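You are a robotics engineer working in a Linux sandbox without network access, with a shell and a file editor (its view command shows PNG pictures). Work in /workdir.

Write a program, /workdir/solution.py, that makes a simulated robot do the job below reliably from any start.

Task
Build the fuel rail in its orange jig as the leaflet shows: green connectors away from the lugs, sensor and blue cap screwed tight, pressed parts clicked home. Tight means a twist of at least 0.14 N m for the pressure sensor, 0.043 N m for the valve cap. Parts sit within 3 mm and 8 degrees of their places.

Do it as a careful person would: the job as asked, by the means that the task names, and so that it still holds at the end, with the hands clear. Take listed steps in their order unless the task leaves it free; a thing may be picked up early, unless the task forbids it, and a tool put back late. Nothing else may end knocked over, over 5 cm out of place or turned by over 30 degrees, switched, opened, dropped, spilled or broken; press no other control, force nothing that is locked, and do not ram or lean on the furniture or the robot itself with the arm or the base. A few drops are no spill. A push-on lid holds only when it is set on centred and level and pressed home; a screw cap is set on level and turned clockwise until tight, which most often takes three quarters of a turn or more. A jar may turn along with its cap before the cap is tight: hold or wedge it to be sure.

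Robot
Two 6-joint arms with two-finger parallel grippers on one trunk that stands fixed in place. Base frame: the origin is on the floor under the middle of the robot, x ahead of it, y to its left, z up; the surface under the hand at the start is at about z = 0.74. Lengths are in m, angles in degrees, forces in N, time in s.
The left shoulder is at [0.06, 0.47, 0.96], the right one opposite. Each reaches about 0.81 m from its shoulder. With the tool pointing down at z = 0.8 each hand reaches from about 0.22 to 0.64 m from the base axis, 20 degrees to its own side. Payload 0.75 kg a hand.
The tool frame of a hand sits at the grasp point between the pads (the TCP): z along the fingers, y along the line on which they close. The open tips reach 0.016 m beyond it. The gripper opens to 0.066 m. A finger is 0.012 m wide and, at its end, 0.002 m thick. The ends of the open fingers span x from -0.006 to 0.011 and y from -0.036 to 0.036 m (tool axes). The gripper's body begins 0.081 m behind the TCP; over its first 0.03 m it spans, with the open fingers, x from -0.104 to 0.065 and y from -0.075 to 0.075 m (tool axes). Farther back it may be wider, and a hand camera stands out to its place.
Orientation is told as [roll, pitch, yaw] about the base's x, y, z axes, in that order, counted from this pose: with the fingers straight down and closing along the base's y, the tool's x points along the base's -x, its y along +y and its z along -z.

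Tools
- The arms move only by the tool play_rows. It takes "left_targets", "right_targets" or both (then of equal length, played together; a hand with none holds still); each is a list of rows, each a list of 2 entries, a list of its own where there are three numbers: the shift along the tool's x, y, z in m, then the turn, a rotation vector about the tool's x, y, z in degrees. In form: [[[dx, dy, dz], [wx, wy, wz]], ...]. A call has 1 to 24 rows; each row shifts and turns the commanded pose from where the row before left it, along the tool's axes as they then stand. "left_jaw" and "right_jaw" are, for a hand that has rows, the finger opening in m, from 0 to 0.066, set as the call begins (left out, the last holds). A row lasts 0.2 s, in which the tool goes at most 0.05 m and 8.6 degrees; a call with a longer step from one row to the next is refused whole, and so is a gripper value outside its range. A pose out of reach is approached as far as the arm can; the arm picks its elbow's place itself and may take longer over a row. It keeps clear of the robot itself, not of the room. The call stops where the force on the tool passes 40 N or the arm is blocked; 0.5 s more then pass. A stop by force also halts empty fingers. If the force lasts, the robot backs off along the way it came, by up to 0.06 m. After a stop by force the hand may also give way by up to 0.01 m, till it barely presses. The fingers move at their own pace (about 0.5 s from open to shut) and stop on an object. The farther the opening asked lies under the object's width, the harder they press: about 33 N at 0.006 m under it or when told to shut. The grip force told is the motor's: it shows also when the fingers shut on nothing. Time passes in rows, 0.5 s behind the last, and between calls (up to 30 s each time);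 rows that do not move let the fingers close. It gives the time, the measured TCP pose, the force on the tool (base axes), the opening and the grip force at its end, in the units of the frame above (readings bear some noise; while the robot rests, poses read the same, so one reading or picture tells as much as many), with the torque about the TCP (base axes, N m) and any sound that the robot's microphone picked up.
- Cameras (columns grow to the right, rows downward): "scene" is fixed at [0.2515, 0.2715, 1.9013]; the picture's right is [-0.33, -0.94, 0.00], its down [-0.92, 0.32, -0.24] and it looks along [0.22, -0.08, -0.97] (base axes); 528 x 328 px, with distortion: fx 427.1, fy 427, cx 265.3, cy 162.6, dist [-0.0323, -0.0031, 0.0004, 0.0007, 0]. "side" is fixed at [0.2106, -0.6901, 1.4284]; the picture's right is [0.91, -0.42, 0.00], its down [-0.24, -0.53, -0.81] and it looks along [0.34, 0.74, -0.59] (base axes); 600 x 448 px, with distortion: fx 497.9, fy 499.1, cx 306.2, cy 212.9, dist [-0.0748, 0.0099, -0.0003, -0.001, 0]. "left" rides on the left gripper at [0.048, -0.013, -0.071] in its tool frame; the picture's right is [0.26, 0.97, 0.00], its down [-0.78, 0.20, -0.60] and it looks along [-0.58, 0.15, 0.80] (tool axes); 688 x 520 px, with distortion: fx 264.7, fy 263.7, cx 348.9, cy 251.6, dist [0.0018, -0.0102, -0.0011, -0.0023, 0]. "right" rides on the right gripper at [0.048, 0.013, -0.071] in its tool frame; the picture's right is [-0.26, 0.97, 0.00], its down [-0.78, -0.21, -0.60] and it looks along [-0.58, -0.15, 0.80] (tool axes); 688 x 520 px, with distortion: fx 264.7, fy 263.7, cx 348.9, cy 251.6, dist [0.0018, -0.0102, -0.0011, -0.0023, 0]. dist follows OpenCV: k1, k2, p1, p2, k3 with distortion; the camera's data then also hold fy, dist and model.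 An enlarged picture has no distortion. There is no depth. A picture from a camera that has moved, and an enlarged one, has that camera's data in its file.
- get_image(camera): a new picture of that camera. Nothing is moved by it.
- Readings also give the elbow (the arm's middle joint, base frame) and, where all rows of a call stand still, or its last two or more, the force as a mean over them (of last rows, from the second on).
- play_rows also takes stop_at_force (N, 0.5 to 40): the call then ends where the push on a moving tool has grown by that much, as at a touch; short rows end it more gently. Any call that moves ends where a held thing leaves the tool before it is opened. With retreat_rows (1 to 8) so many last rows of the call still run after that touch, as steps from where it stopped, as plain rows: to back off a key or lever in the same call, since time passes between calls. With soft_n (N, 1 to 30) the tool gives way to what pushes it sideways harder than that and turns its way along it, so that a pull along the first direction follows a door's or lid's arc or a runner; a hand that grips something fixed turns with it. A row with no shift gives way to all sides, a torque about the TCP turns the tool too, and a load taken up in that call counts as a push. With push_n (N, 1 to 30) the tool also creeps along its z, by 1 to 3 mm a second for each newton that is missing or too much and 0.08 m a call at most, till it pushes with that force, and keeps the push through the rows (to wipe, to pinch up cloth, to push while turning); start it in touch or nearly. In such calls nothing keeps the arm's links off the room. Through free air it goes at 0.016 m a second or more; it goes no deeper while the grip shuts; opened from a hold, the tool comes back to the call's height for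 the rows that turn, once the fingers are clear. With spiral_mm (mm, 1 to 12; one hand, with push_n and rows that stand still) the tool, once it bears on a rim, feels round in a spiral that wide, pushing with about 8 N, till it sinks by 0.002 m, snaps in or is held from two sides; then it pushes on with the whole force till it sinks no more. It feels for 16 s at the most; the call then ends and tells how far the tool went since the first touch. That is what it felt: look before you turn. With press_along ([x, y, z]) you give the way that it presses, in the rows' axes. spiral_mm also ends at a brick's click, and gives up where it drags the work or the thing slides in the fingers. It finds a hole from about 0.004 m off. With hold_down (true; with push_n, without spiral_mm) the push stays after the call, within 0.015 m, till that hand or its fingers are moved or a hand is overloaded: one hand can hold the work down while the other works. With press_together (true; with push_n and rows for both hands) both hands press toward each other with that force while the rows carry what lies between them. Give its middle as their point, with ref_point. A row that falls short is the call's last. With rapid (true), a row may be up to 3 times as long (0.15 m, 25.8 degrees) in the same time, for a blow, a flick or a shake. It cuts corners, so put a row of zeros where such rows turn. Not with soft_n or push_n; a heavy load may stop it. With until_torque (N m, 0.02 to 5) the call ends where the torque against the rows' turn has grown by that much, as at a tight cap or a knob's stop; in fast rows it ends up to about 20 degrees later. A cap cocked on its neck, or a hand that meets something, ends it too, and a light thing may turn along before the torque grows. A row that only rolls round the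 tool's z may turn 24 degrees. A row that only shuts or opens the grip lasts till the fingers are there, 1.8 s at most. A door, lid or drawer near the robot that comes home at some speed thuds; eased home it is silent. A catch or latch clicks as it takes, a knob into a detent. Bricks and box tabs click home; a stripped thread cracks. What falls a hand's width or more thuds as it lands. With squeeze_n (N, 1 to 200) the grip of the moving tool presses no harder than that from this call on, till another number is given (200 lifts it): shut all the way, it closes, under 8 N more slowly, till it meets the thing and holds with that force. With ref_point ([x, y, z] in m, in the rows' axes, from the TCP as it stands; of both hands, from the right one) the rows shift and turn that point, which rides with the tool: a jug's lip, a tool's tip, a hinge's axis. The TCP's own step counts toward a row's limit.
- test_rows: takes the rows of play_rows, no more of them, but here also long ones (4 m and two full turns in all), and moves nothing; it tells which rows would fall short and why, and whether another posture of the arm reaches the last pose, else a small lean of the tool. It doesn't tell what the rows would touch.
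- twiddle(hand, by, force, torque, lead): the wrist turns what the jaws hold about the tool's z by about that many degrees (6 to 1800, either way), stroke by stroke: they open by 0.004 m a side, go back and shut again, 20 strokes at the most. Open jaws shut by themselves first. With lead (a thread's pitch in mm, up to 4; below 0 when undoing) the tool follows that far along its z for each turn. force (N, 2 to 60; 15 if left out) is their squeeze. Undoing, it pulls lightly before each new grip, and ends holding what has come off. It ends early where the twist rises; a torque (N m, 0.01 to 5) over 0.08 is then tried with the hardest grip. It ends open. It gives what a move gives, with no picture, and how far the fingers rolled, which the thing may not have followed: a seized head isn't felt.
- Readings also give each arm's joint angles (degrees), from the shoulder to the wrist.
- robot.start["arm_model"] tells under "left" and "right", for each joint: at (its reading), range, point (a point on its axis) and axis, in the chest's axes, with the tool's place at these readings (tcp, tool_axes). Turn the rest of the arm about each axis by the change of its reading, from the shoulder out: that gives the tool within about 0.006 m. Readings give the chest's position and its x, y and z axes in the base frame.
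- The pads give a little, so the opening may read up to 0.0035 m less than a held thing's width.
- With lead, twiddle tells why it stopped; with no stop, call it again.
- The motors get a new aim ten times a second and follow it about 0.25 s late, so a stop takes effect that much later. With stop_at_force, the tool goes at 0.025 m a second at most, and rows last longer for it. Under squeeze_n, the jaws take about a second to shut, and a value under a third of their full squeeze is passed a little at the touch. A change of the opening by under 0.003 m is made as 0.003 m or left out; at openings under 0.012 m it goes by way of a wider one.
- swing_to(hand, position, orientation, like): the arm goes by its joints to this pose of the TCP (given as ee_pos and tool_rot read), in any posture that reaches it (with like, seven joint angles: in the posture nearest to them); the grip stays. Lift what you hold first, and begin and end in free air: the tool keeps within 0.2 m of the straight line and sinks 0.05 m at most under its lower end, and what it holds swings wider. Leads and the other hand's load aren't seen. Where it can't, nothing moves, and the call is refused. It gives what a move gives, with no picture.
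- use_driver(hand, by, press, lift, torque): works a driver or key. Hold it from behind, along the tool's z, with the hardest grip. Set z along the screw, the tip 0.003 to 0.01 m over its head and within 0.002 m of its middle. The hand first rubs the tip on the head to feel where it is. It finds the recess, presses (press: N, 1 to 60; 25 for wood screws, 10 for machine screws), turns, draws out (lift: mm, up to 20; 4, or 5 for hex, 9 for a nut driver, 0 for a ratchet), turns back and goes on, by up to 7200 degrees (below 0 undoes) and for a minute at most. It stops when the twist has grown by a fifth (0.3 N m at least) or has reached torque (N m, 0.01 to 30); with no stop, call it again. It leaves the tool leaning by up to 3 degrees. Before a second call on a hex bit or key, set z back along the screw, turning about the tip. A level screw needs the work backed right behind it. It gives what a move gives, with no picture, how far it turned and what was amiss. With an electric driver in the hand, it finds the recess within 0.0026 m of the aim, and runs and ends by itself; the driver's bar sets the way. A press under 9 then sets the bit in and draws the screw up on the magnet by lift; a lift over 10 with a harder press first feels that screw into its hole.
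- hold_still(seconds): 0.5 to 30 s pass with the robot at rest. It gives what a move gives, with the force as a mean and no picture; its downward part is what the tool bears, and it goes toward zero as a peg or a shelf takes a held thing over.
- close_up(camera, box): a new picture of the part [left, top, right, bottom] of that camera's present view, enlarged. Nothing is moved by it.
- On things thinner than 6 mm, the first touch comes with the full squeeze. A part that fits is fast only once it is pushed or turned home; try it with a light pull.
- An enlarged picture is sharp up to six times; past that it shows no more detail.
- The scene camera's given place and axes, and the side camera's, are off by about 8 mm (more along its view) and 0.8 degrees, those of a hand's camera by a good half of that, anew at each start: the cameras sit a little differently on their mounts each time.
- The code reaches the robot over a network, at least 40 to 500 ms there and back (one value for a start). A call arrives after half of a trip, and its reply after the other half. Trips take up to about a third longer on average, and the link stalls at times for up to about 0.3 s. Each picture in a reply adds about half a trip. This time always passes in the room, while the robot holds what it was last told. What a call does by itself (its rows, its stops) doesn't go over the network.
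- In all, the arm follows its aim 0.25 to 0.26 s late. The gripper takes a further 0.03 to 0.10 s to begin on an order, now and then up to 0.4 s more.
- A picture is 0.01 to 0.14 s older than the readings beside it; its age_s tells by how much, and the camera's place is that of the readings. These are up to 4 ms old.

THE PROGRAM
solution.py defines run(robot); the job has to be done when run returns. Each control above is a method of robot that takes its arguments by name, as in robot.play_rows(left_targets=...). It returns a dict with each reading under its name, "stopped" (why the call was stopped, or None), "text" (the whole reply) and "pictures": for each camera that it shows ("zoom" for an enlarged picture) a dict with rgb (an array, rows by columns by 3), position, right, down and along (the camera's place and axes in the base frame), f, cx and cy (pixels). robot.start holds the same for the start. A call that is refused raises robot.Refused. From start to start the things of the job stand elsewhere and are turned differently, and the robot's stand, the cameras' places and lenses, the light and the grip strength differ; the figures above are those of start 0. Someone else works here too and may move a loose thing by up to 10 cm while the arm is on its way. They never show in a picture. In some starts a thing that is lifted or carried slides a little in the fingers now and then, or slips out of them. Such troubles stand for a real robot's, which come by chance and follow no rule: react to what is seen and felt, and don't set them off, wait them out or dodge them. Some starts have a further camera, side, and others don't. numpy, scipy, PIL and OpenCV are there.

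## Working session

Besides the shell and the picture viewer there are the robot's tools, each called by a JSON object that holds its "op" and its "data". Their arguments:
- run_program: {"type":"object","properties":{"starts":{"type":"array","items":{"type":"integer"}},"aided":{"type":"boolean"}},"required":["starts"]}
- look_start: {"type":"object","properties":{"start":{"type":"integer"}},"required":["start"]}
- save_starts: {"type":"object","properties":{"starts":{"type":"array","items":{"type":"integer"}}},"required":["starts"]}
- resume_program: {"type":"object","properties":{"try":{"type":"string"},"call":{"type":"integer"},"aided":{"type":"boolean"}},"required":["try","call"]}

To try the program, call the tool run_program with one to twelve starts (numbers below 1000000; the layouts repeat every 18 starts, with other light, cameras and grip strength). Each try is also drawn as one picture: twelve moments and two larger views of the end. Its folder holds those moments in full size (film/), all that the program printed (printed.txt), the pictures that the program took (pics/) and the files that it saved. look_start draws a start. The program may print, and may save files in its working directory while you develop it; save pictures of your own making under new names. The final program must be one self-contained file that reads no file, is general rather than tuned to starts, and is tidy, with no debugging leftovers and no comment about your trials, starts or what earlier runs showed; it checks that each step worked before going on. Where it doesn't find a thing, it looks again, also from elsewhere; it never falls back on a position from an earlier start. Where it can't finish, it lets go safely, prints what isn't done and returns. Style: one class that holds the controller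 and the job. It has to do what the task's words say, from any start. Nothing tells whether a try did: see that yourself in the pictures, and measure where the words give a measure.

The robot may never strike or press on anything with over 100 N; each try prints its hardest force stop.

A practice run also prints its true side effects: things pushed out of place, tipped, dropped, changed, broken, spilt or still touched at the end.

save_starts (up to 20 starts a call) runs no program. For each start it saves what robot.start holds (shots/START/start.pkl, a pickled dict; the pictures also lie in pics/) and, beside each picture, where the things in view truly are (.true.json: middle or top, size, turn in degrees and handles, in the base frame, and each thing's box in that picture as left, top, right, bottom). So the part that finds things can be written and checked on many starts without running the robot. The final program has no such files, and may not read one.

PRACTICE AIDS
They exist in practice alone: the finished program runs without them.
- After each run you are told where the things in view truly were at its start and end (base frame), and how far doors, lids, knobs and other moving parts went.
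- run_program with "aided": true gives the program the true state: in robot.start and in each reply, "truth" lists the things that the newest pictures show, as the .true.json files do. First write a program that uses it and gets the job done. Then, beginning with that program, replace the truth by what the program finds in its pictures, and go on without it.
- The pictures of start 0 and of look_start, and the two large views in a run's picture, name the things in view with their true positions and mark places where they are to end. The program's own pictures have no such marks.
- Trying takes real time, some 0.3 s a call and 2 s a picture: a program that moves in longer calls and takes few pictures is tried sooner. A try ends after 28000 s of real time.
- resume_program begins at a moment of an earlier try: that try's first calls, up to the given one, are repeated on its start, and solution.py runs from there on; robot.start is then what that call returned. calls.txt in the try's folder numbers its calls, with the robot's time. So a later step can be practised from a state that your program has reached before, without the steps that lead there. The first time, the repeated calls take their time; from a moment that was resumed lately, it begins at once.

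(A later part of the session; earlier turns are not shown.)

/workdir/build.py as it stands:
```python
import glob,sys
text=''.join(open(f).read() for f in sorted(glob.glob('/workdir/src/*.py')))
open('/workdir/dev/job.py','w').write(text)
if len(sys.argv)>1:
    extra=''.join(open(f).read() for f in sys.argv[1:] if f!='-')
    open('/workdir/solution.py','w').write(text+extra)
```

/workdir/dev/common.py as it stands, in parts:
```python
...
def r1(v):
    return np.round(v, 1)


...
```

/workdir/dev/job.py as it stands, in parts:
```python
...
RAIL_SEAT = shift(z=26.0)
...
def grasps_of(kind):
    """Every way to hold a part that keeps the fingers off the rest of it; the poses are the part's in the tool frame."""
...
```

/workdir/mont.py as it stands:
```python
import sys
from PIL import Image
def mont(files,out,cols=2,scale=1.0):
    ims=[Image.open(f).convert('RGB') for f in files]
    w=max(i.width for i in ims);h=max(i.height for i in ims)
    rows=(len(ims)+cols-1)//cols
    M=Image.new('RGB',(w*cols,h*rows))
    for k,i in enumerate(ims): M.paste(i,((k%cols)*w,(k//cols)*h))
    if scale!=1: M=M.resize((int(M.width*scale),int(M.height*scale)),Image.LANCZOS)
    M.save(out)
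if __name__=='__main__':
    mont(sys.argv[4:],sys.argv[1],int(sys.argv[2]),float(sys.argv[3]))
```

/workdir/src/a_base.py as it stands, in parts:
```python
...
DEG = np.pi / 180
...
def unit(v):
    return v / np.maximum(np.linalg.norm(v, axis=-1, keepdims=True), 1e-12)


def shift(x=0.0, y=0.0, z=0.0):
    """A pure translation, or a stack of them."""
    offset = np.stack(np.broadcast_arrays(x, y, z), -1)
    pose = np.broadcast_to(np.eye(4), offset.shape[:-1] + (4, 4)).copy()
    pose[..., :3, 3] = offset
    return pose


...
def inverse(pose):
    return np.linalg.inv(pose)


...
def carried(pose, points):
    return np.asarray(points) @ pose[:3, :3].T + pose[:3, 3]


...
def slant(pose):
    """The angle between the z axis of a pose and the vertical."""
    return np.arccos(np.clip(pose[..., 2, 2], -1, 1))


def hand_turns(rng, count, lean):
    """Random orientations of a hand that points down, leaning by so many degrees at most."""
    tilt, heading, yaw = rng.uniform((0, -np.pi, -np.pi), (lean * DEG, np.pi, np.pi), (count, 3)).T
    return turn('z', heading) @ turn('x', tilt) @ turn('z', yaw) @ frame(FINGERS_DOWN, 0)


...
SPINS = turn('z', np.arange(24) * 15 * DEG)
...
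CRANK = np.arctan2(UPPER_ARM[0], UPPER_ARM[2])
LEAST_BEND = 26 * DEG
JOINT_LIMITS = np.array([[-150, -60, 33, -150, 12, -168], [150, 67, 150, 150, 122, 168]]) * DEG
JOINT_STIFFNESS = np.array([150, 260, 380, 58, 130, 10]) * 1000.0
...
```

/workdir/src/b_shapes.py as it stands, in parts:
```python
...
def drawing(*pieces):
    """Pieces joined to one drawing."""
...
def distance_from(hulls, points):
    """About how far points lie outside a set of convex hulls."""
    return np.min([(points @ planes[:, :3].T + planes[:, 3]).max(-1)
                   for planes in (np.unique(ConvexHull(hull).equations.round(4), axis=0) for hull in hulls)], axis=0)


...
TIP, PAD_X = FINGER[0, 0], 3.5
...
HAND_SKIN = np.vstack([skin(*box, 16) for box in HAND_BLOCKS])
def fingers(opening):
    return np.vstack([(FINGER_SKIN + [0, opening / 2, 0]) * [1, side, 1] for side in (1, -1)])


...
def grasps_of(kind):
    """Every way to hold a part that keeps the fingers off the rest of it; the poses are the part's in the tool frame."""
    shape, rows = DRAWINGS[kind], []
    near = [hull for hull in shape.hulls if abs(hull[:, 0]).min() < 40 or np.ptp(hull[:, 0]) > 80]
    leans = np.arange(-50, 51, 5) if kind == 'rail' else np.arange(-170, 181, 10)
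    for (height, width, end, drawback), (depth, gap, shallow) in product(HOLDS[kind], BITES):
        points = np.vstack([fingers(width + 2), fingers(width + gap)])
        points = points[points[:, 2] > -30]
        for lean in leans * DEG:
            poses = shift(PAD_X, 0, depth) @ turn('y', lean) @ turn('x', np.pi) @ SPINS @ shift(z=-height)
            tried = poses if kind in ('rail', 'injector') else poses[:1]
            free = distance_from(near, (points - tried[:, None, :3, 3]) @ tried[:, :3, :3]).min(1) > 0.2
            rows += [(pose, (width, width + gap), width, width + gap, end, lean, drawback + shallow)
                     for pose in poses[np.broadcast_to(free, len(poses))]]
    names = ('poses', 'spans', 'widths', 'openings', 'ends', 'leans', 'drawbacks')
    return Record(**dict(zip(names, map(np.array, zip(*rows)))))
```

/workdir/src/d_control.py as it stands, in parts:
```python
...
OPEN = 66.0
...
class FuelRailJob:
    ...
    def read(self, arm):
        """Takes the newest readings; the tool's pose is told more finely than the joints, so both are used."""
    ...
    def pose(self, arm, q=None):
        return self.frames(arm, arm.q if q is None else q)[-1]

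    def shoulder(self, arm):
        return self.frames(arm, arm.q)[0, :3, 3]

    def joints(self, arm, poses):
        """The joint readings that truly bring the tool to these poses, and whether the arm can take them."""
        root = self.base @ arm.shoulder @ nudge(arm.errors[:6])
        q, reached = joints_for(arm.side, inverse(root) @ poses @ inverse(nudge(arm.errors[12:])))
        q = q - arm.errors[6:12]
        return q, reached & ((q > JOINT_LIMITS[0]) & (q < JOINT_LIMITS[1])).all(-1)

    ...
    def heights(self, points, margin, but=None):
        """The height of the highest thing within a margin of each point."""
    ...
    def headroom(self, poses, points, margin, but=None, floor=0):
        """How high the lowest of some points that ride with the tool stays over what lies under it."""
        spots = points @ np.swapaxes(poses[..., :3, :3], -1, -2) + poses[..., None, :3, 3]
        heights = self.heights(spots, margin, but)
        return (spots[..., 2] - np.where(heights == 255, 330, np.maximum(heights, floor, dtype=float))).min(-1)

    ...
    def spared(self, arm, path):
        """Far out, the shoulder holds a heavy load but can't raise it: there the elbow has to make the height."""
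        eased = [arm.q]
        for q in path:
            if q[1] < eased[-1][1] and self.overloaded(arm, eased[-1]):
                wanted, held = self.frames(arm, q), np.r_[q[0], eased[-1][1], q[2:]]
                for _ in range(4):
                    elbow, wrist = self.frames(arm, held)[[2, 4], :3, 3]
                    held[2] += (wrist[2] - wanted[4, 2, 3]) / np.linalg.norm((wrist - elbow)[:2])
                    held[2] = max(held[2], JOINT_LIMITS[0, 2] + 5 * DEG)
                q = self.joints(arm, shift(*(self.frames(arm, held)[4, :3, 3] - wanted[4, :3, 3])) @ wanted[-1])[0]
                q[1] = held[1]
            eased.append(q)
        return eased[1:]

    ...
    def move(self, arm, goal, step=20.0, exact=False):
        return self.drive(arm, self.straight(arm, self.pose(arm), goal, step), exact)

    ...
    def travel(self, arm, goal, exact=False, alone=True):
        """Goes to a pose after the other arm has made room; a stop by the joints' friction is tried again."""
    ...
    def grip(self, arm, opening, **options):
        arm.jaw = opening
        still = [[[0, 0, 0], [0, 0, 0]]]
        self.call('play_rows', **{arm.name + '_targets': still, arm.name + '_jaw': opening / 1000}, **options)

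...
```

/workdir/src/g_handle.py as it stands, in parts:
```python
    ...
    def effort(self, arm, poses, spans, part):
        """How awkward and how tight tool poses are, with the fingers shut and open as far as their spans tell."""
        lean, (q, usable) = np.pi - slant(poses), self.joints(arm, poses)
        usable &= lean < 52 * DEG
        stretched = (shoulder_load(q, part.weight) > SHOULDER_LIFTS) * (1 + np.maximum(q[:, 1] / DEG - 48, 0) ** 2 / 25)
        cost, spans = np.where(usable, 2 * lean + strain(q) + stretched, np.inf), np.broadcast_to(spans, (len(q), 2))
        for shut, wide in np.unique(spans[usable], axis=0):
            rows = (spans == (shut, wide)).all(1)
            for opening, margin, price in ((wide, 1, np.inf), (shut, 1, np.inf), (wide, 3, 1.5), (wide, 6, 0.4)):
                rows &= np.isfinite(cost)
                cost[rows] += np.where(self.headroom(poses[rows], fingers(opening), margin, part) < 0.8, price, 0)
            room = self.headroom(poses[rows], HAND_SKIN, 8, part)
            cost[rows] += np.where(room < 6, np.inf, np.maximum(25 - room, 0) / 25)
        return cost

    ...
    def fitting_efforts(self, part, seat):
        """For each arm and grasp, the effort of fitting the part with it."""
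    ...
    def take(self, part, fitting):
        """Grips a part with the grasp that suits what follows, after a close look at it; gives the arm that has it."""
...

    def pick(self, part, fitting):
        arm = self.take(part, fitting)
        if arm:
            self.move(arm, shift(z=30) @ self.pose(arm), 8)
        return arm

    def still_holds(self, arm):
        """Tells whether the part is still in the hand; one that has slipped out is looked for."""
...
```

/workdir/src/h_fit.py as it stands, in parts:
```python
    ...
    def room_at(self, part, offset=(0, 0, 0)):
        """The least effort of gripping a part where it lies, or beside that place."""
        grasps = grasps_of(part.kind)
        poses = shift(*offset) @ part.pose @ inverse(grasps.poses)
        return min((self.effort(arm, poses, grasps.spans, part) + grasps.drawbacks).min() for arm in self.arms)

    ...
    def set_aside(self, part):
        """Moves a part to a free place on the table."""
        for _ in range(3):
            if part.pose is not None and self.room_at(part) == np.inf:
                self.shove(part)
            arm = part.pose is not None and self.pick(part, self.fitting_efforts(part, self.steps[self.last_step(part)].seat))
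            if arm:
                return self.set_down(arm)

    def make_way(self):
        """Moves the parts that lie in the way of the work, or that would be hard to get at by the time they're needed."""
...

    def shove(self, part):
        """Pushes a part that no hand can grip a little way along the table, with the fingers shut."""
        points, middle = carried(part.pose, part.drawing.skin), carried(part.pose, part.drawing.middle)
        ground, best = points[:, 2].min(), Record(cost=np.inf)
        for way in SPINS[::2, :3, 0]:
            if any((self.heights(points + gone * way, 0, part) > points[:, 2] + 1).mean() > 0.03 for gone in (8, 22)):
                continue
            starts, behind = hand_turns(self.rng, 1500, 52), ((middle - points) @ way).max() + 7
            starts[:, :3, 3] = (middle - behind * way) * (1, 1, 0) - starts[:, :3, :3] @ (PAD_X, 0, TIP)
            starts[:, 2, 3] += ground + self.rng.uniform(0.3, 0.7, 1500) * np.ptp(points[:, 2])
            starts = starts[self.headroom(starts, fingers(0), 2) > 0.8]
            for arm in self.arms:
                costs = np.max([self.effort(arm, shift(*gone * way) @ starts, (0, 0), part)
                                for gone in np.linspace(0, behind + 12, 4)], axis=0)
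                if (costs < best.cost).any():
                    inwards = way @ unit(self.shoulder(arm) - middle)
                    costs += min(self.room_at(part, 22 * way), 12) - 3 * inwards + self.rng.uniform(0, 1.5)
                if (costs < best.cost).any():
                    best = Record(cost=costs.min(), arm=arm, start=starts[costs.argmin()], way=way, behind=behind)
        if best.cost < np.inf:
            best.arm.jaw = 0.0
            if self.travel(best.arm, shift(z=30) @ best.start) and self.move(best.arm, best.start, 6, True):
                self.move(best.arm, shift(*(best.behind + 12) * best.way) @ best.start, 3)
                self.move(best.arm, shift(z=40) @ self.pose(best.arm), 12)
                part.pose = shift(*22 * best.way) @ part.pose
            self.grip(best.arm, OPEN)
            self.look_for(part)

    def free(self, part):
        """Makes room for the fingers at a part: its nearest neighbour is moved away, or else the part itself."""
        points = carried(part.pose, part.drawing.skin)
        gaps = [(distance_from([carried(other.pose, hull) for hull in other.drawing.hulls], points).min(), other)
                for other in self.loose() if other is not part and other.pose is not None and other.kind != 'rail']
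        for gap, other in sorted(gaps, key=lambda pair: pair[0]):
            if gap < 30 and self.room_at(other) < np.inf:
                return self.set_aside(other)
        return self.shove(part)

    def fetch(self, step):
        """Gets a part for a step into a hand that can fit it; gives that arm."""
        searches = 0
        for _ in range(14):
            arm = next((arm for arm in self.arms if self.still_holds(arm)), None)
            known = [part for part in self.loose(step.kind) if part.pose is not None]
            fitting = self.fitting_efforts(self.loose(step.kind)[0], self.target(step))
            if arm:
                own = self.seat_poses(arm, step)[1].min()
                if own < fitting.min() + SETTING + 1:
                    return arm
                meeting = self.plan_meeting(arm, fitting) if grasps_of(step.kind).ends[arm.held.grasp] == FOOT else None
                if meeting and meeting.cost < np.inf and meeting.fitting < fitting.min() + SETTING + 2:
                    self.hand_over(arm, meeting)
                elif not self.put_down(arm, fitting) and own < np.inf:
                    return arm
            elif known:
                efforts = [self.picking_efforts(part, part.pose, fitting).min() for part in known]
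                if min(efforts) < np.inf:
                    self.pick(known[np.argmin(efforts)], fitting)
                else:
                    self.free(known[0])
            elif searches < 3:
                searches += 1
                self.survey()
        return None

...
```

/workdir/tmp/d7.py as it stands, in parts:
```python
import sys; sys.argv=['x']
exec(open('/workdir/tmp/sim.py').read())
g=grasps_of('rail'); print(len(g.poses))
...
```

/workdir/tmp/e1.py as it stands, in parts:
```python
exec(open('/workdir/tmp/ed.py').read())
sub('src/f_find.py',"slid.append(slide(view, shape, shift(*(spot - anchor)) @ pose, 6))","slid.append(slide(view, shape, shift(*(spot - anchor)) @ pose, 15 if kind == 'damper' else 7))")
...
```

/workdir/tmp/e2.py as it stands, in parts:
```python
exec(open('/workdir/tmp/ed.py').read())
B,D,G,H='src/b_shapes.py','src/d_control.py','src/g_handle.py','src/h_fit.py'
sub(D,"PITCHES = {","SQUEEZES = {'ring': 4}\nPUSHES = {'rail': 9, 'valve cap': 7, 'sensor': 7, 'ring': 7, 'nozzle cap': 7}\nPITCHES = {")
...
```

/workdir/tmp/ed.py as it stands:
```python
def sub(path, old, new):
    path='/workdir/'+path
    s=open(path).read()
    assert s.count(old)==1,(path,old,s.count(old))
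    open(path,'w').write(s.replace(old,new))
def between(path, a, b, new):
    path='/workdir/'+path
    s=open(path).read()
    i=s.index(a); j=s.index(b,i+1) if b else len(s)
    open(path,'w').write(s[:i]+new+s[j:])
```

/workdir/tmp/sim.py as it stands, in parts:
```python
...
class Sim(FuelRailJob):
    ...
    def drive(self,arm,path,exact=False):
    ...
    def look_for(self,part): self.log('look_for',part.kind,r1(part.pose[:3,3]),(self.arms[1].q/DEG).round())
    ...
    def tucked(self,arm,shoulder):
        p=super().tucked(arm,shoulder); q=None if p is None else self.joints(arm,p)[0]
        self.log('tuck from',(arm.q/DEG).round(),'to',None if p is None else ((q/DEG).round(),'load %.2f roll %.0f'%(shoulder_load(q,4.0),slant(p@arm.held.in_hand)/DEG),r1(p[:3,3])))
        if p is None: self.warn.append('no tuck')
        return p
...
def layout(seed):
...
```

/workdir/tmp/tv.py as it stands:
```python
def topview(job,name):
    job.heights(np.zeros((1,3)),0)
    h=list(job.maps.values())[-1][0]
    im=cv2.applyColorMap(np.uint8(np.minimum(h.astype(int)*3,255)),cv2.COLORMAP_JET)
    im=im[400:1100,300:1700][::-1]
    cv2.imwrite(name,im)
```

```bash
cd /workdir; cat > tmp/e3.py <<'E'
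exec(open('/workdir/tmp/ed.py').read())
A='src/a_base.py'
sub(A,"LEAST_BEND = 26 * DEG","LEAST_BEND = 21 * DEG")
sub(A,"[[-150, -60, 33,","[[-150, -60, 30,")
sub(A,'''    return (np.maximum(56 - elbow, 0) / 12) ** 2 + (forearm / 100) ** 2 + (roll / 160) ** 6 + \\
        (np.maximum(abs(wrist - 68) - 38, 0) / 17) ** 2''','''    return (np.maximum(56 - elbow, 0) / 12) ** 2 + (np.maximum(38 - elbow, 0) / 2) ** 2 + (forearm / 100) ** 2 + \\
        (roll / 160) ** 6 + (np.maximum(abs(wrist - 68) - 38, 0) / 17) ** 2''')
sub('src/d_control.py',"JOINT_LIMITS[0, 2] + 5 * DEG","JOINT_LIMITS[0, 2] + 8 * DEG")
sub('src/b_shapes.py',"np.arange(-170, 181, 10)","np.r_[-170:181:10, -135, -125, -55, -45, -35, 35, 45, 55, 125, 135]")
G='src/g_handle.py'
sub(G,'''            room = self.headroom(poses[rows], HAND_SKIN, 8, part)
            cost[rows] += np.where(room < 6, np.inf, np.maximum(25 - room, 0) / 25)
''','''            room = self.headroom(poses[rows], HAND_SKIN, 6, part)
            cost[rows] += np.where(room < 2, np.inf, np.maximum(25 - room, 0) / 25 + np.maximum(8 - room, 0))
''')
H='src/h_fit.py'
between(H,"    def shove(self","    def free(self",'''    def plan_shove(self, part, way):
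        """The effort, the arm and the first pose of a stroke of the shut fingers that moves a part this way."""
        points, count = carried(part.pose, part.drawing.skin), 12000
        sunk = [(self.heights(points + gone * way, 0, part) > points[:, 2] + 1).mean() for gone in (0, 8, 20)]
        starts, options = hand_turns(self.rng, count, 52), [(np.inf, None, None)]
        starts[:, :3, 3] = self.rng.choice(points, count) - 6 * way - starts[:, :3, :3] @ (PAD_X, 0, TIP)
        hulls, tips = [carried(part.pose, hull) for hull in part.drawing.hulls], fingers(0)[fingers(0)[:, 2] > -8]
        for arm in self.arms if max(sunk) < sunk[0] + 0.04 else ():
            poses = starts[self.joints(arm, starts)[1] & (starts[:, 2, 3] > 0)][:1500]
            costs = np.max([self.effort(arm, shift(*gone * way) @ poses, (0, 0), part) for gone in (0, 15, 30)], axis=0)
            rows = np.argsort(costs)[:300]
            spots = tips @ np.swapaxes(poses[rows, :3, :3], 1, 2) + poses[rows, None, :3, 3]
            gaps, bites = [distance_from(hulls, spots + gone * way).min(1) for gone in (0, 11)]
            costs = costs[rows] + np.maximum(bites + 4, 0) - 3 * way @ unit(self.shoulder(arm) - points.mean(0))
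            options += [(cost, arm, pose) for cost, pose, fit in zip(costs, poses[rows], (gaps > 1.5) & (bites < -2)) if fit]
        return min(options, key=lambda option: option[0])

    def shove(self, part):
        """Pushes a part that no hand can grip a little way along the table."""
        options = []
        for way in SPINS[::2, :3, 0]:
            cost, arm, start = self.plan_shove(part, way)
            if cost < np.inf:
                options.append((cost + min(self.room_at(part, 20 * way), 15) + self.rng.uniform(0, 1.5), way, arm, start))
        if options:
            _, way, arm, start = min(options, key=lambda option: option[0])
            arm.jaw = 0.0
            if self.travel(arm, shift(z=30) @ start) and self.move(arm, start, 6, True):
                self.move(arm, shift(*30 * way) @ start, 3)
                self.move(arm, shift(z=40) @ self.pose(arm), 12)
                part.pose = shift(*22 * way) @ part.pose
            self.grip(arm, OPEN)
            self.look_for(part)

''')
E
python3 tmp/e3.py; python3 build.py; cat > tmp/d8.py <<'E'
import sys; sys.argv=['x']
exec(open('/workdir/tmp/sim.py').read()); exec(open('/workdir/tmp/tv.py').read())
for S in range(18):
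    job=layout(S); tb=inverse(job.base); out=[]
    rail=job.parts[0]; rail.pose=None
    for p in job.parts:
        if p.pose is not None:
            m=carried(p.pose,p.drawing.middle); d=min(np.linalg.norm((job.shoulder(a)-m)[:2]) for a in job.arms); r=job.room_at(p)
            if r>5 or d>700: out.append('%s %s d%.0f e%.1f'%(p.kind,np.round(m[:2]),d,r))
            if r==np.inf:
                t=time.process_time()
                out.append([round(job.plan_shove(p,w)[0],1) for w in SPINS[::2,:3,0]]); out.append('%.1fs'%(time.process_time()-t))
                out.append([round(job.room_at(p,20*w),1) for w in SPINS[::2,:3,0]])
    print(S,str(out).replace('np.float64',''))
E
python3 tmp/d8.py
```

```text
0 []
1 []
2 []
3 []
4 ['injector [-285.  221.] d713 e4.3', 'ring [-311.  226.] d707 einf', [inf, inf, (7.1), (8.8), inf, inf, inf, inf, inf, inf, inf, inf], '1.1s', [(inf), (inf), (inf), (inf), (inf), (3.3), (2.9), (3.0), (3.3), (inf), (inf), (inf)]]
5 ['ring [62. 68.] d672 einf', [(4.8), (7.8), inf, inf, inf, inf, (2.0), inf, inf, inf, inf, inf], '2.8s', [(inf), (inf), (4.1), (4.0), (3.1), (2.8), (5.5), (inf), (inf), (inf), (inf), (inf)]]
6 ['ring [  47. -132.] d378 einf', [inf, inf, inf, inf, inf, inf, inf, inf, inf, inf, inf, inf], '2.3s', [(inf), (inf), (inf), (inf), (0.0), (inf), (0.9), (0.0), (0.0), (0.0), (0.0), (0.2)], 'nozzle cap [-220.  195.] d715 e5.0']
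7 ['nozzle cap [-362.  286.] d702 e2.3']
8 ['ring [-337.  316.] d723 e4.8']
9 ['bush [296. 203.] d708 einf', [(5.5), (3.7), (9.6), (9.0), (6.9), (6.7), (3.8), inf, inf, inf, inf, inf], '1.6s', [(5.5), (inf), (inf), (inf), (inf), (inf), (inf), (inf), (inf), (inf), (inf), (inf)]]
10 ['nozzle cap [-248.  118.] d708 e4.9']
11 []
12 []
13 ['ring [-343.    8.] d491 einf', [inf, inf, inf, inf, inf, inf, inf, inf, inf, inf, inf, inf], '2.1s', [(inf), (inf), (inf), (inf), (4.1), (3.3), (2.5), (0.8), (inf), (inf), (inf), (inf)]]
14 ['injector [-141.   29.] d632 einf', [inf, inf, (2.6), (3.1), (4.2), (6.2), inf, inf, inf, inf, inf, inf], '3.8s', [(1.9), (2.1), (2.6), (3.0), (3.8), (3.1), (2.2), (1.8), (inf), (inf), (inf), (1.7)], 'injector [-427.  221.] d707 e3.0']
15 ['injector [-49.  61.] d529 e6.5', 'ring [-408.  238.] d641 einf', [inf, inf, inf, inf, (6.2), inf, inf, inf, inf, inf, inf, inf], '2.9s', [(inf), (inf), (2.5), (3.1), (3.0), (2.1), (2.0), (1.7), (1.7), (2.3), (6.1), (inf)]]
16 ['injector [-307.  232.] d736 einf', [inf, inf, inf, inf, inf, inf, inf, inf, inf, inf, inf, inf], '1.0s', [(inf), (inf), (inf), (inf), (inf), (inf), (inf), (inf), (inf), (inf), (inf), (inf)]]
17 ['ring [-265.  230.] d720 einf', [inf, inf, inf, inf, inf, inf, inf, inf, inf, inf, inf, inf], '0.7s', [(inf), (inf), (inf), (inf), (inf), (inf), (7.5), (3.5), (3.5), (3.4), (4.5), (inf)], 'ring [-200.  175.] d709 e7.7']
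```

```bash
cd /workdir; cat > tmp/d8.py <<'E'
import sys; sys.argv=['x']
exec(open('/workdir/tmp/sim.py').read()); exec(open('/workdir/tmp/tv.py').read())
for S,kind,xy in ((16,'injector',(-307,232)),(17,'ring',(-265,230))):
    self=job=layout(S); topview(job,'/workdir/tmp/m%d.png'%S)
    part=[p for p in job.parts if p.kind==kind and np.linalg.norm(carried(p.pose,p.drawing.middle)[:2]-xy)<5][0]
    print([r1(job.shoulder(a)) for a in job.arms])
    for clear in (0,1):
      if clear:
        for p in job.parts:
            if p is not part and p.kind!='ring': p.pose=None
      for way in SPINS[12::2,:3,0]:
        points, count = carried(part.pose, part.drawing.skin), 60000
        sunk = [(self.heights(points + gone * way, 0, part) > points[:, 2] + 1).mean() for gone in (0, 8, 20)]
        starts = hand_turns(self.rng, count, 52)
        starts[:, :3, 3] = self.rng.choice(points, count) - 6 * way - starts[:, :3, :3] @ (PAD_X, 0, TIP)
        hulls, tips = [carried(part.pose, hull) for hull in part.drawing.hulls], fingers(0)[fingers(0)[:, 2] > -8]
        arm=job.arms[0]
        poses = starts[self.joints(arm, starts)[1] & (starts[:, 2, 3] > 0)][:1500]
        costs = np.max([self.effort(arm, shift(*gone * way) @ poses, (0, 0), part) for gone in (0, 15, 30)], axis=0)
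        rows = np.flatnonzero(np.isfinite(costs))
        spots = tips @ np.swapaxes(poses[rows, :3, :3], 1, 2) + poses[rows, None, :3, 3]
        gaps, bites = [distance_from(hulls, spots + gone * way).min(1) for gone in (0, 11)]
        ok=(gaps>1.5)&(bites<-2)
        print(S,r1(way),np.round(sunk,2),len(poses),len(rows),(gaps>1.5).sum(),ok.sum(),r1(costs[rows][ok].min()) if ok.any() else None, r1(bites[gaps>1.5].min()) if (gaps>1.5).any() else None)
      print(job.room_at(part))
E
python3 tmp/d8.py;python3 mont.py tmp/m.png 1 0.8 tmp/m17.png
```

```text
[array([-675.1, -405.5,  221.4]), array([ 267.9, -392.8,  220.6])]
16 [-1.  0.  0.] [0. 0. 0.] 367 162 0 0 None None
16 [-0.9 -0.5  0. ] [0. 0. 0.] 248 98 0 0 None None
16 [-0.5 -0.9  0. ] [0. 0. 0.] 203 39 0 0 None None
16 [-0. -1.  0.] [0. 0. 0.] 245 43 0 0 None None
16 [ 0.5 -0.9  0. ] [0. 0. 0.] 339 125 3 0 None -1.1
16 [ 0.9 -0.5  0. ] [0. 0. 0.] 440 196 14 0 None -1.9
inf
16 [-1.  0.  0.] [0. 0. 0.] 310 175 0 0 None None
16 [-0.9 -0.5  0. ] [0. 0. 0.] 240 124 0 0 None None
16 [-0.5 -0.9  0. ] [0. 0. 0.] 220 98 0 0 None None
16 [-0. -1.  0.] [0. 0. 0.] 230 107 0 0 None None
16 [ 0.5 -0.9  0. ] [0. 0. 0.] 337 177 6 0 None -0.9
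16 [ 0.9 -0.5  0. ] [0. 0. 0.] 456 260 23 2 3.1 -2.4
inf
[array([-620.9, -395.7,  218.1]), array([ 319.7, -399. ,  220.5])]
17 [-1.  0.  0.] [0. 0. 0.] 688 7 0 0 None None
17 [-0.9 -0.5  0. ] [0. 0. 0.] 536 0 0 0 None None
17 [-0.5 -0.9  0. ] [0. 0. 0.] 489 0 0 0 None None
17 [-0. -1.  0.] [0. 0. 0.] 495 7 0 0 None None
17 [ 0.5 -0.9  0. ] [0. 0. 0.] 728 45 1 0 None -0.2
17 [ 0.9 -0.5  0. ] [0. 0. 0.] 868 62 8 1 7.6 -2.7
inf
17 [-1.  0.  0.] [0. 0. 0.] 660 135 3 0 None -0.9
17 [-0.9 -0.5  0. ] [0. 0. 0.] 543 76 0 0 None None
17 [-0.5 -0.9  0. ] [0. 0. 0.] 476 79 0 0 None None
17 [-0. -1.  0.] [0. 0. 0.] 512 69 0 0 None None
17 [ 0.5 -0.9  0. ] [0. 0. 0.] 698 86 2 0 None -0.3
17 [ 0.9 -0.5  0. ] [0. 0. 0.] 948 123 20 1 4.1 -2.0
inf
```

View /workdir/tmp/m.png

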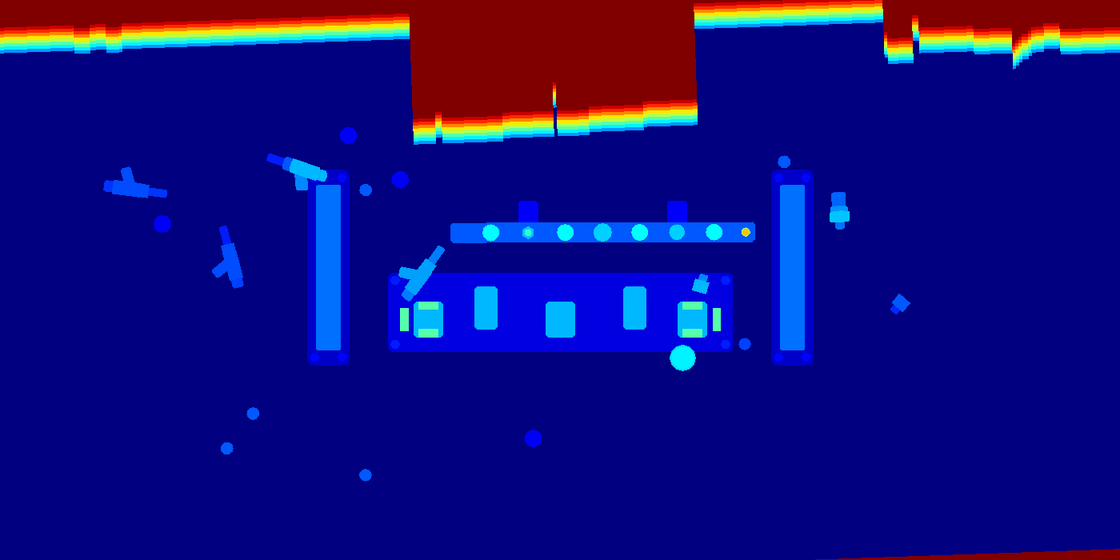

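```bash
cd /workdir; cat > tmp/d8.py <<'E'
import sys; sys.argv=['x']
exec(open('/workdir/tmp/sim.py').read()); exec(open('/workdir/tmp/tv.py').read())
for S,kind,xy in ((17,'ring',(-265,230)),(16,'injector',(-307,232)),(9,'bush',(296,203))):
    self=job=layout(S)
    part=[p for p in job.parts if p.kind==kind and np.linalg.norm(carried(p.pose,p.drawing.middle)[:2]-xy)<5][0]
    for p in job.parts:
        if p is not part and p.kind!='ring': p.pose=None
    g=grasps_of(kind); poses=part.pose@inverse(g.poses); arm=job.arms[S==9]; print(arm.errors[6:12]/DEG, arm.errors[12:15])
    q,u=job.joints(arm,poses); lean=np.pi-slant(poses); u&=lean<56*DEG
    out=[]
    for k in np.flatnonzero(u):
        f=job.headroom(poses[k],fingers(g.openings[k]),1,part); f2=job.headroom(poses[k],fingers(g.widths[k]),1,part); h=job.headroom(poses[k],HAND_SKIN,6,part)
        out.append((min(f,f2,h-1),round(g.leans[k]/DEG),g.widths[k],g.drawbacks[k],round(lean[k]/DEG),(q[k]/DEG).round(),r1(f),r1(f2),r1(h)))
    for o in sorted(out,key=lambda o:-o[0])[:6]: print(S,*o[1:])
E
python3 tmp/d8.py
```

```text
[ 0.31 -0.49 -0.23  1.48 -0.05  2.24] [-0.16  0.74 -0.09]
17 50 21 1 50 [ 26.  67.  51.  44.  21. -59.] 1.3 1.3 -3.5
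17 45 21 1 45 [30. 66. 48. -1. 21. -4.] 1.5 1.5 -4.2
17 55 21 1 55 [ 25.  66.  55.  68.  17. -84.] -0.9 -0.9 -11.5
17 50 21 1 50 [ 34.  66.  51. -47.  20.  53.] 1.3 1.3 -12.7
17 55 21 0 55 [ 25.  67.  54.  67.  18. -82.] -1.7 -1.7 -12.9
17 -50 21 1 50 [ 25.  66.  53.  49.  19. 116.] -1.1 -1.1 -15.0
[ 0.06 -0.08 -0.16  5.43 -2.46 -0.91] [-0.74 -0.1  -0.19]
16 -100 16.7 1 44 [29. 66. 48. -5. 23. 97.] -1.3 0.6 15.3
16 100 16.7 1 44 [ 30.  67.  47.  -8.  25. -80.] -1.3 0.6 15.9
[-0.38 -0.29 -0.07 -0.28 -1.42  0.6 ] [-0.76  0.23  0.47]
9 -60 17.8 1 36 [ 21.  67.  42.   8.  38. -47.] -6.3 -4.0 22.9
9 60 17.8 2 36 [ 21.  64.  48.   9.  33. 132.] -7.6 -5.7 25.0
9 -60 17.8 2 36 [ 21.  66.  45.   9.  37. -47.] -7.8 -5.1 22.8
9 -55 17.8 1 40 [ 20.  65.  49.  18.  30. -56.] -7.9 -5.7 17.2
9 -55 17.8 2 40 [ 20.  64.  51.  19.  30. -57.] -7.9 -5.8 23.2
9 50 17.8 2 44 [ 18.  62.  57.  37.  23. 104.] -8.3 -7.2 1.4
```

```bash
cd /workdir; cat > tmp/e3.py <<'E'
exec(open('/workdir/tmp/ed.py').read())
A='src/a_base.py'
sub(A,"[150, 67, 150,","[150, 70, 150,")
G='src/g_handle.py'
between(G,"            for opening, margin, price in (","            room = self.headroom(poses[rows], HAND_SKIN",'''            for opening in (wide, shut):
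                rows &= np.isfinite(cost)
                room = self.headroom(poses[rows], fingers(opening), 1, part)
                cost[rows] += np.where(room < -1.5, np.inf, (room < 0.8) * (3 - room))
            rows &= np.isfinite(cost)
            for margin, price in ((3, 1.5), (6, 0.4)):
                cost[rows] += price * (self.headroom(poses[rows], fingers(wide), margin, part) < 0.8)
''')
H='src/h_fit.py'
sub(H,"part.drawing.skin), 12000","part.drawing.skin), 40000")
sub(H,"""        starts[:, :3, 3] = self.rng.choice(points, count) - 6 * way - starts[:, :3, :3] @ (PAD_X, 0, TIP)
""","""        starts[:, :3, 3] = self.rng.choice(points, count) - self.rng.uniform(4, 14, (count, 1)) * way - \\
            starts[:, :3, :3] @ (PAD_X, 0, TIP)
""")
sub(H,"rows = np.argsort(costs)[:300]","rows = np.argsort(costs)[:500]")
sub(H,"for gone in (0, 11)]","for gone in (0, 12)]")
E
python3 tmp/e3.py; python3 build.py; cat > tmp/d8.py <<'E'
import sys; sys.argv=['x']
exec(open('/workdir/tmp/sim.py').read()); exec(open('/workdir/tmp/tv.py').read())
for S in range(18):
    job=layout(S); tb=inverse(job.base); out=[]
    rail=job.parts[0]; rail.pose=None
    for p in job.parts:
        if p.pose is not None:
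            m=carried(p.pose,p.drawing.middle); d=min(np.linalg.norm((job.shoulder(a)-m)[:2]) for a in job.arms); r=job.room_at(p)
            if r>5 or d>700: out.append('%s %s d%.0f e%.1f'%(p.kind,np.round(m[:2]),d,r))
            if r>8:
                t=time.process_time()
                out.append([round(job.plan_shove(p,w)[0],1) for w in SPINS[::2,:3,0]]); out.append('%.1fs'%(time.process_time()-t))
                out.append([round(job.room_at(p,20*w),1) for w in SPINS[::2,:3,0]])
    print(S,str(out).replace('np.float64',''))
E
python3 tmp/d8.py & python3 tmp/sim.py -v 12 | head; wait
```

```text
    STEP rail [0. 0.]
    ASIDE bush [129.3  -2.   17.3]
    close bush right [129.3  -2.   17.3] w 9.8 end 1 lean 90
    put True [-101.7 -138.4    8.9]
    close rail right [-58.1 136.2  -0.6] w 22 end 0 lean 35
    tuck from [ 56.  60.  48. -17.  36.  18.] to None
    push right [ 50.  60.  48. -23.  37.  29.]
    STEP inlet cap [179.   0.]
    close inlet cap right [  68.2 -106.7   -0.1] w 14.9 end 0 lean 0
    push right [29. 28. 97. -7. 54. -1.]
0 []
1 []
2 []
3 []
4 ['injector [-285.  221.] d713 e4.3', 'ring [-311.  226.] d707 einf', [inf, (7.0), (7.3), (6.4), inf, inf, inf, inf, inf, inf, inf, inf], '3.3s', [(inf), (inf), (inf), (inf), (5.9), (3.3), (2.9), (3.0), (3.3), (inf), (inf), (inf)]]
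5 ['ring [62. 68.] d672 e12.9', [(5.0), (6.6), (11.0), (14.8), (13.4), (4.3), (1.7), inf, inf, inf, inf, inf], '5.1s', [(inf), (5.2), (4.1), (4.0), (3.1), (2.8), (5.5), (inf), (inf), (inf), (inf), (inf)]]
6 ['ring [  47. -132.] d378 e8.1', [inf, inf, inf, inf, inf, inf, inf, inf, inf, inf, inf, inf], '3.7s', [(inf), (inf), (inf), (inf), (0.0), (inf), (0.9), (0.0), (0.0), (0.0), (0.0), (0.2)], 'nozzle cap [-220.  195.] d715 e4.3']
7 ['nozzle cap [-362.  286.] d702 e2.3']
8 ['ring [-337.  316.] d723 e3.9']
9 ['bush [296. 203.] d708 einf', [(1.4), (3.1), (4.6), (6.6), (6.4), (5.5), (3.7), inf, inf, inf, inf, (2.4)], '4.7s', [(5.5), (7.5), (8.3), (8.9), (inf), (inf), (inf), (inf), (inf), (inf), (inf), (inf)]]
10 ['nozzle cap [-248.  118.] d708 e4.9']
11 []
12 []
13 ['ring [-343.    8.] d491 einf', [inf, inf, inf, inf, inf, inf, inf, inf, inf, inf, inf, inf], '2.6s', [(inf), (inf), (10.9), (inf), (4.1), (3.3), (2.5), (0.8), (inf), (inf), (inf), (inf)]]
14 ['injector [-141.   29.] d632 einf', [inf, inf, (2.7), (3.7), (5.1), (11.3), (6.1), inf, inf, inf, inf, inf], '5.8s', [(1.9), (2.1), (2.6), (3.0), (3.8), (3.1), (2.2), (1.8), (16.6), (inf), (inf), (1.7)], 'injector [-427.  221.] d707 e3.0']
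15 ['injector [-49.  61.] d529 e6.5', 'ring [-408.  238.] d641 einf', [inf, inf, inf, inf, (5.8), (6.7), inf, inf, (11.3), (0.5), inf, inf], '3.1s', [(inf), (inf), (2.5), (3.1), (3.0), (2.1), (2.0), (1.7), (1.7), (2.3), (6.1), (inf)]]
16 ['injector [-307.  232.] d736 einf', [(6.2), (7.5), (8.2), (8.0), (4.9), (6.7), inf, inf, inf, inf, (5.4), (4.4)], '6.4s', [(16.4), (inf), (inf), (inf), (18.6), (12.3), (inf), (inf), (inf), (inf), (inf), (12.9)]]
17 ['ring [-265.  230.] d720 e5.4', 'ring [-200.  175.] d709 e5.4']Traceback (most recent call last):
  File "/workdir/tmp/sim.py", line 115, in <module>
    print(seed,'OK' if not left else 'FAIL at %s %s'%(left[0].kind,left[0].seat[:2,3]),'%.0fs'%(time.process_time()-t),'grips',job.grips,'rail',job.rail_grips,'asides',job.asides,job.warn[:4],out.getvalue() if 'Error' in out.getvalue() else '',flush=True)
    ~~~~~^^^^^^^^^^^^^^^^^^^^^^^^^^^^^^^^^^^^^^^^^^^^^^^^^^^^^^^^^^^^^^^^^^^^^^^^^^^^^^^^^^^^^^^^^^^^^^^^^^^^^^^^^^^^^^^^^^^^^^^^^^^^^^^^^^^^^^^^^^^^^^^^^^^^^^^^^^^^^^^^^^^^^^^^^^^^^^^^^^^^^^^^^^^^^^^^^^^^^^^^^^^^^^^^^^^^^^^^^^^^^^^^^^^^^^^^^^^^^^^^^^^^^^
BrokenPipeError: [Errno 32] Broken pipe
Exception ignored on flushing sys.stdout:
BrokenPipeError: [Errno 32] Broken pipe
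```

```bash
cd /workdir; cat > tmp/e3.py <<'E'
exec(open('/workdir/tmp/ed.py').read())
G='src/g_handle.py'
sub(G,'''    def pick(self, part, fitting):
        arm = self.take(part, fitting)
''','''    def pick(self, part, fitting):
        """Takes a part and lifts it, after making room at it if need be; gives the arm that has it."""
        for bearable in (8, 12, 16):
            if part.pose is not None and self.room_at(part) > bearable + 20 * (part.kind == 'rail'):
                self.free(part)
        arm = None if part.pose is None else self.take(part, fitting)
''')
H='src/h_fit.py'
sub(H,"if gap < 30 and self.room_at(other) < np.inf:","if gap < 30 and self.room_at(other) < 8:")
sub(H,'''            if part.pose is not None and self.room_at(part) == np.inf:
                self.shove(part)
            arm = part.pose is not None and self.pick(part,''','''            arm = self.pick(part,''')
sub(H,'''                if min(efforts) < np.inf:
                    self.pick(known[np.argmin(efforts)], fitting)
                else:
                    self.free(known[0])
''','''                self.pick(known[np.argmin(np.minimum(efforts, self.rng.uniform(40, 50, len(known))))], fitting)
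''')
E
python3 tmp/e3.py; python3 build.py; cat > tmp/d8.py <<'E'
import sys; sys.argv=['x']
exec(open('/workdir/tmp/sim.py').read()); exec(open('/workdir/tmp/tv.py').read())
self=job=layout(12); part=job.parts[0]
job.make_way()
arm=job.pick(part,job.fitting_efforts(part,RAIL_SEAT)); print(arm.q/DEG)
self.drive(arm, self.route(arm, self.pose(arm, np.r_[max(arm.q[0], 56 * DEG), arm.q[1:]]))[0]); print(arm.q/DEG, r1(self.pose(arm)))
oldroute=job.route
def route(arm,goal):
    p,l=oldroute(arm,goal); print(r1(goal[:3,3]),(job.joints(arm,goal)[0]/DEG).round(),round(l)); return p,l
job.route=route
job.tucked(arm,arm.q[1]); topview(job,'/workdir/tmp/m.png'); print([r1(job.shoulder(a)) for a in job.arms])
E
python3 tmp/d8.py
```

```text
[ 43.75  59.79  47.71 -16.71  36.19  17.5 ]
[ 56.    59.79  47.71 -16.71  36.19  17.5 ] [[   0.6   -0.7   -0.4 -165.5]
 [  -0.6   -0.7    0.4   35.7]
 [  -0.6   -0.    -0.8   65.9]
 [   0.     0.     0.     1. ]]
[328.8  28.6 126. ] [ 30.  60.  68. -66. 118. 112.] 255
[359.7   8.3  81.5] [ 18.  60.  61. -37. 115. 133.] 280
[array([-569.6, -403.4,  220.2]), array([ 378.5, -387.2,  220.7])]
```

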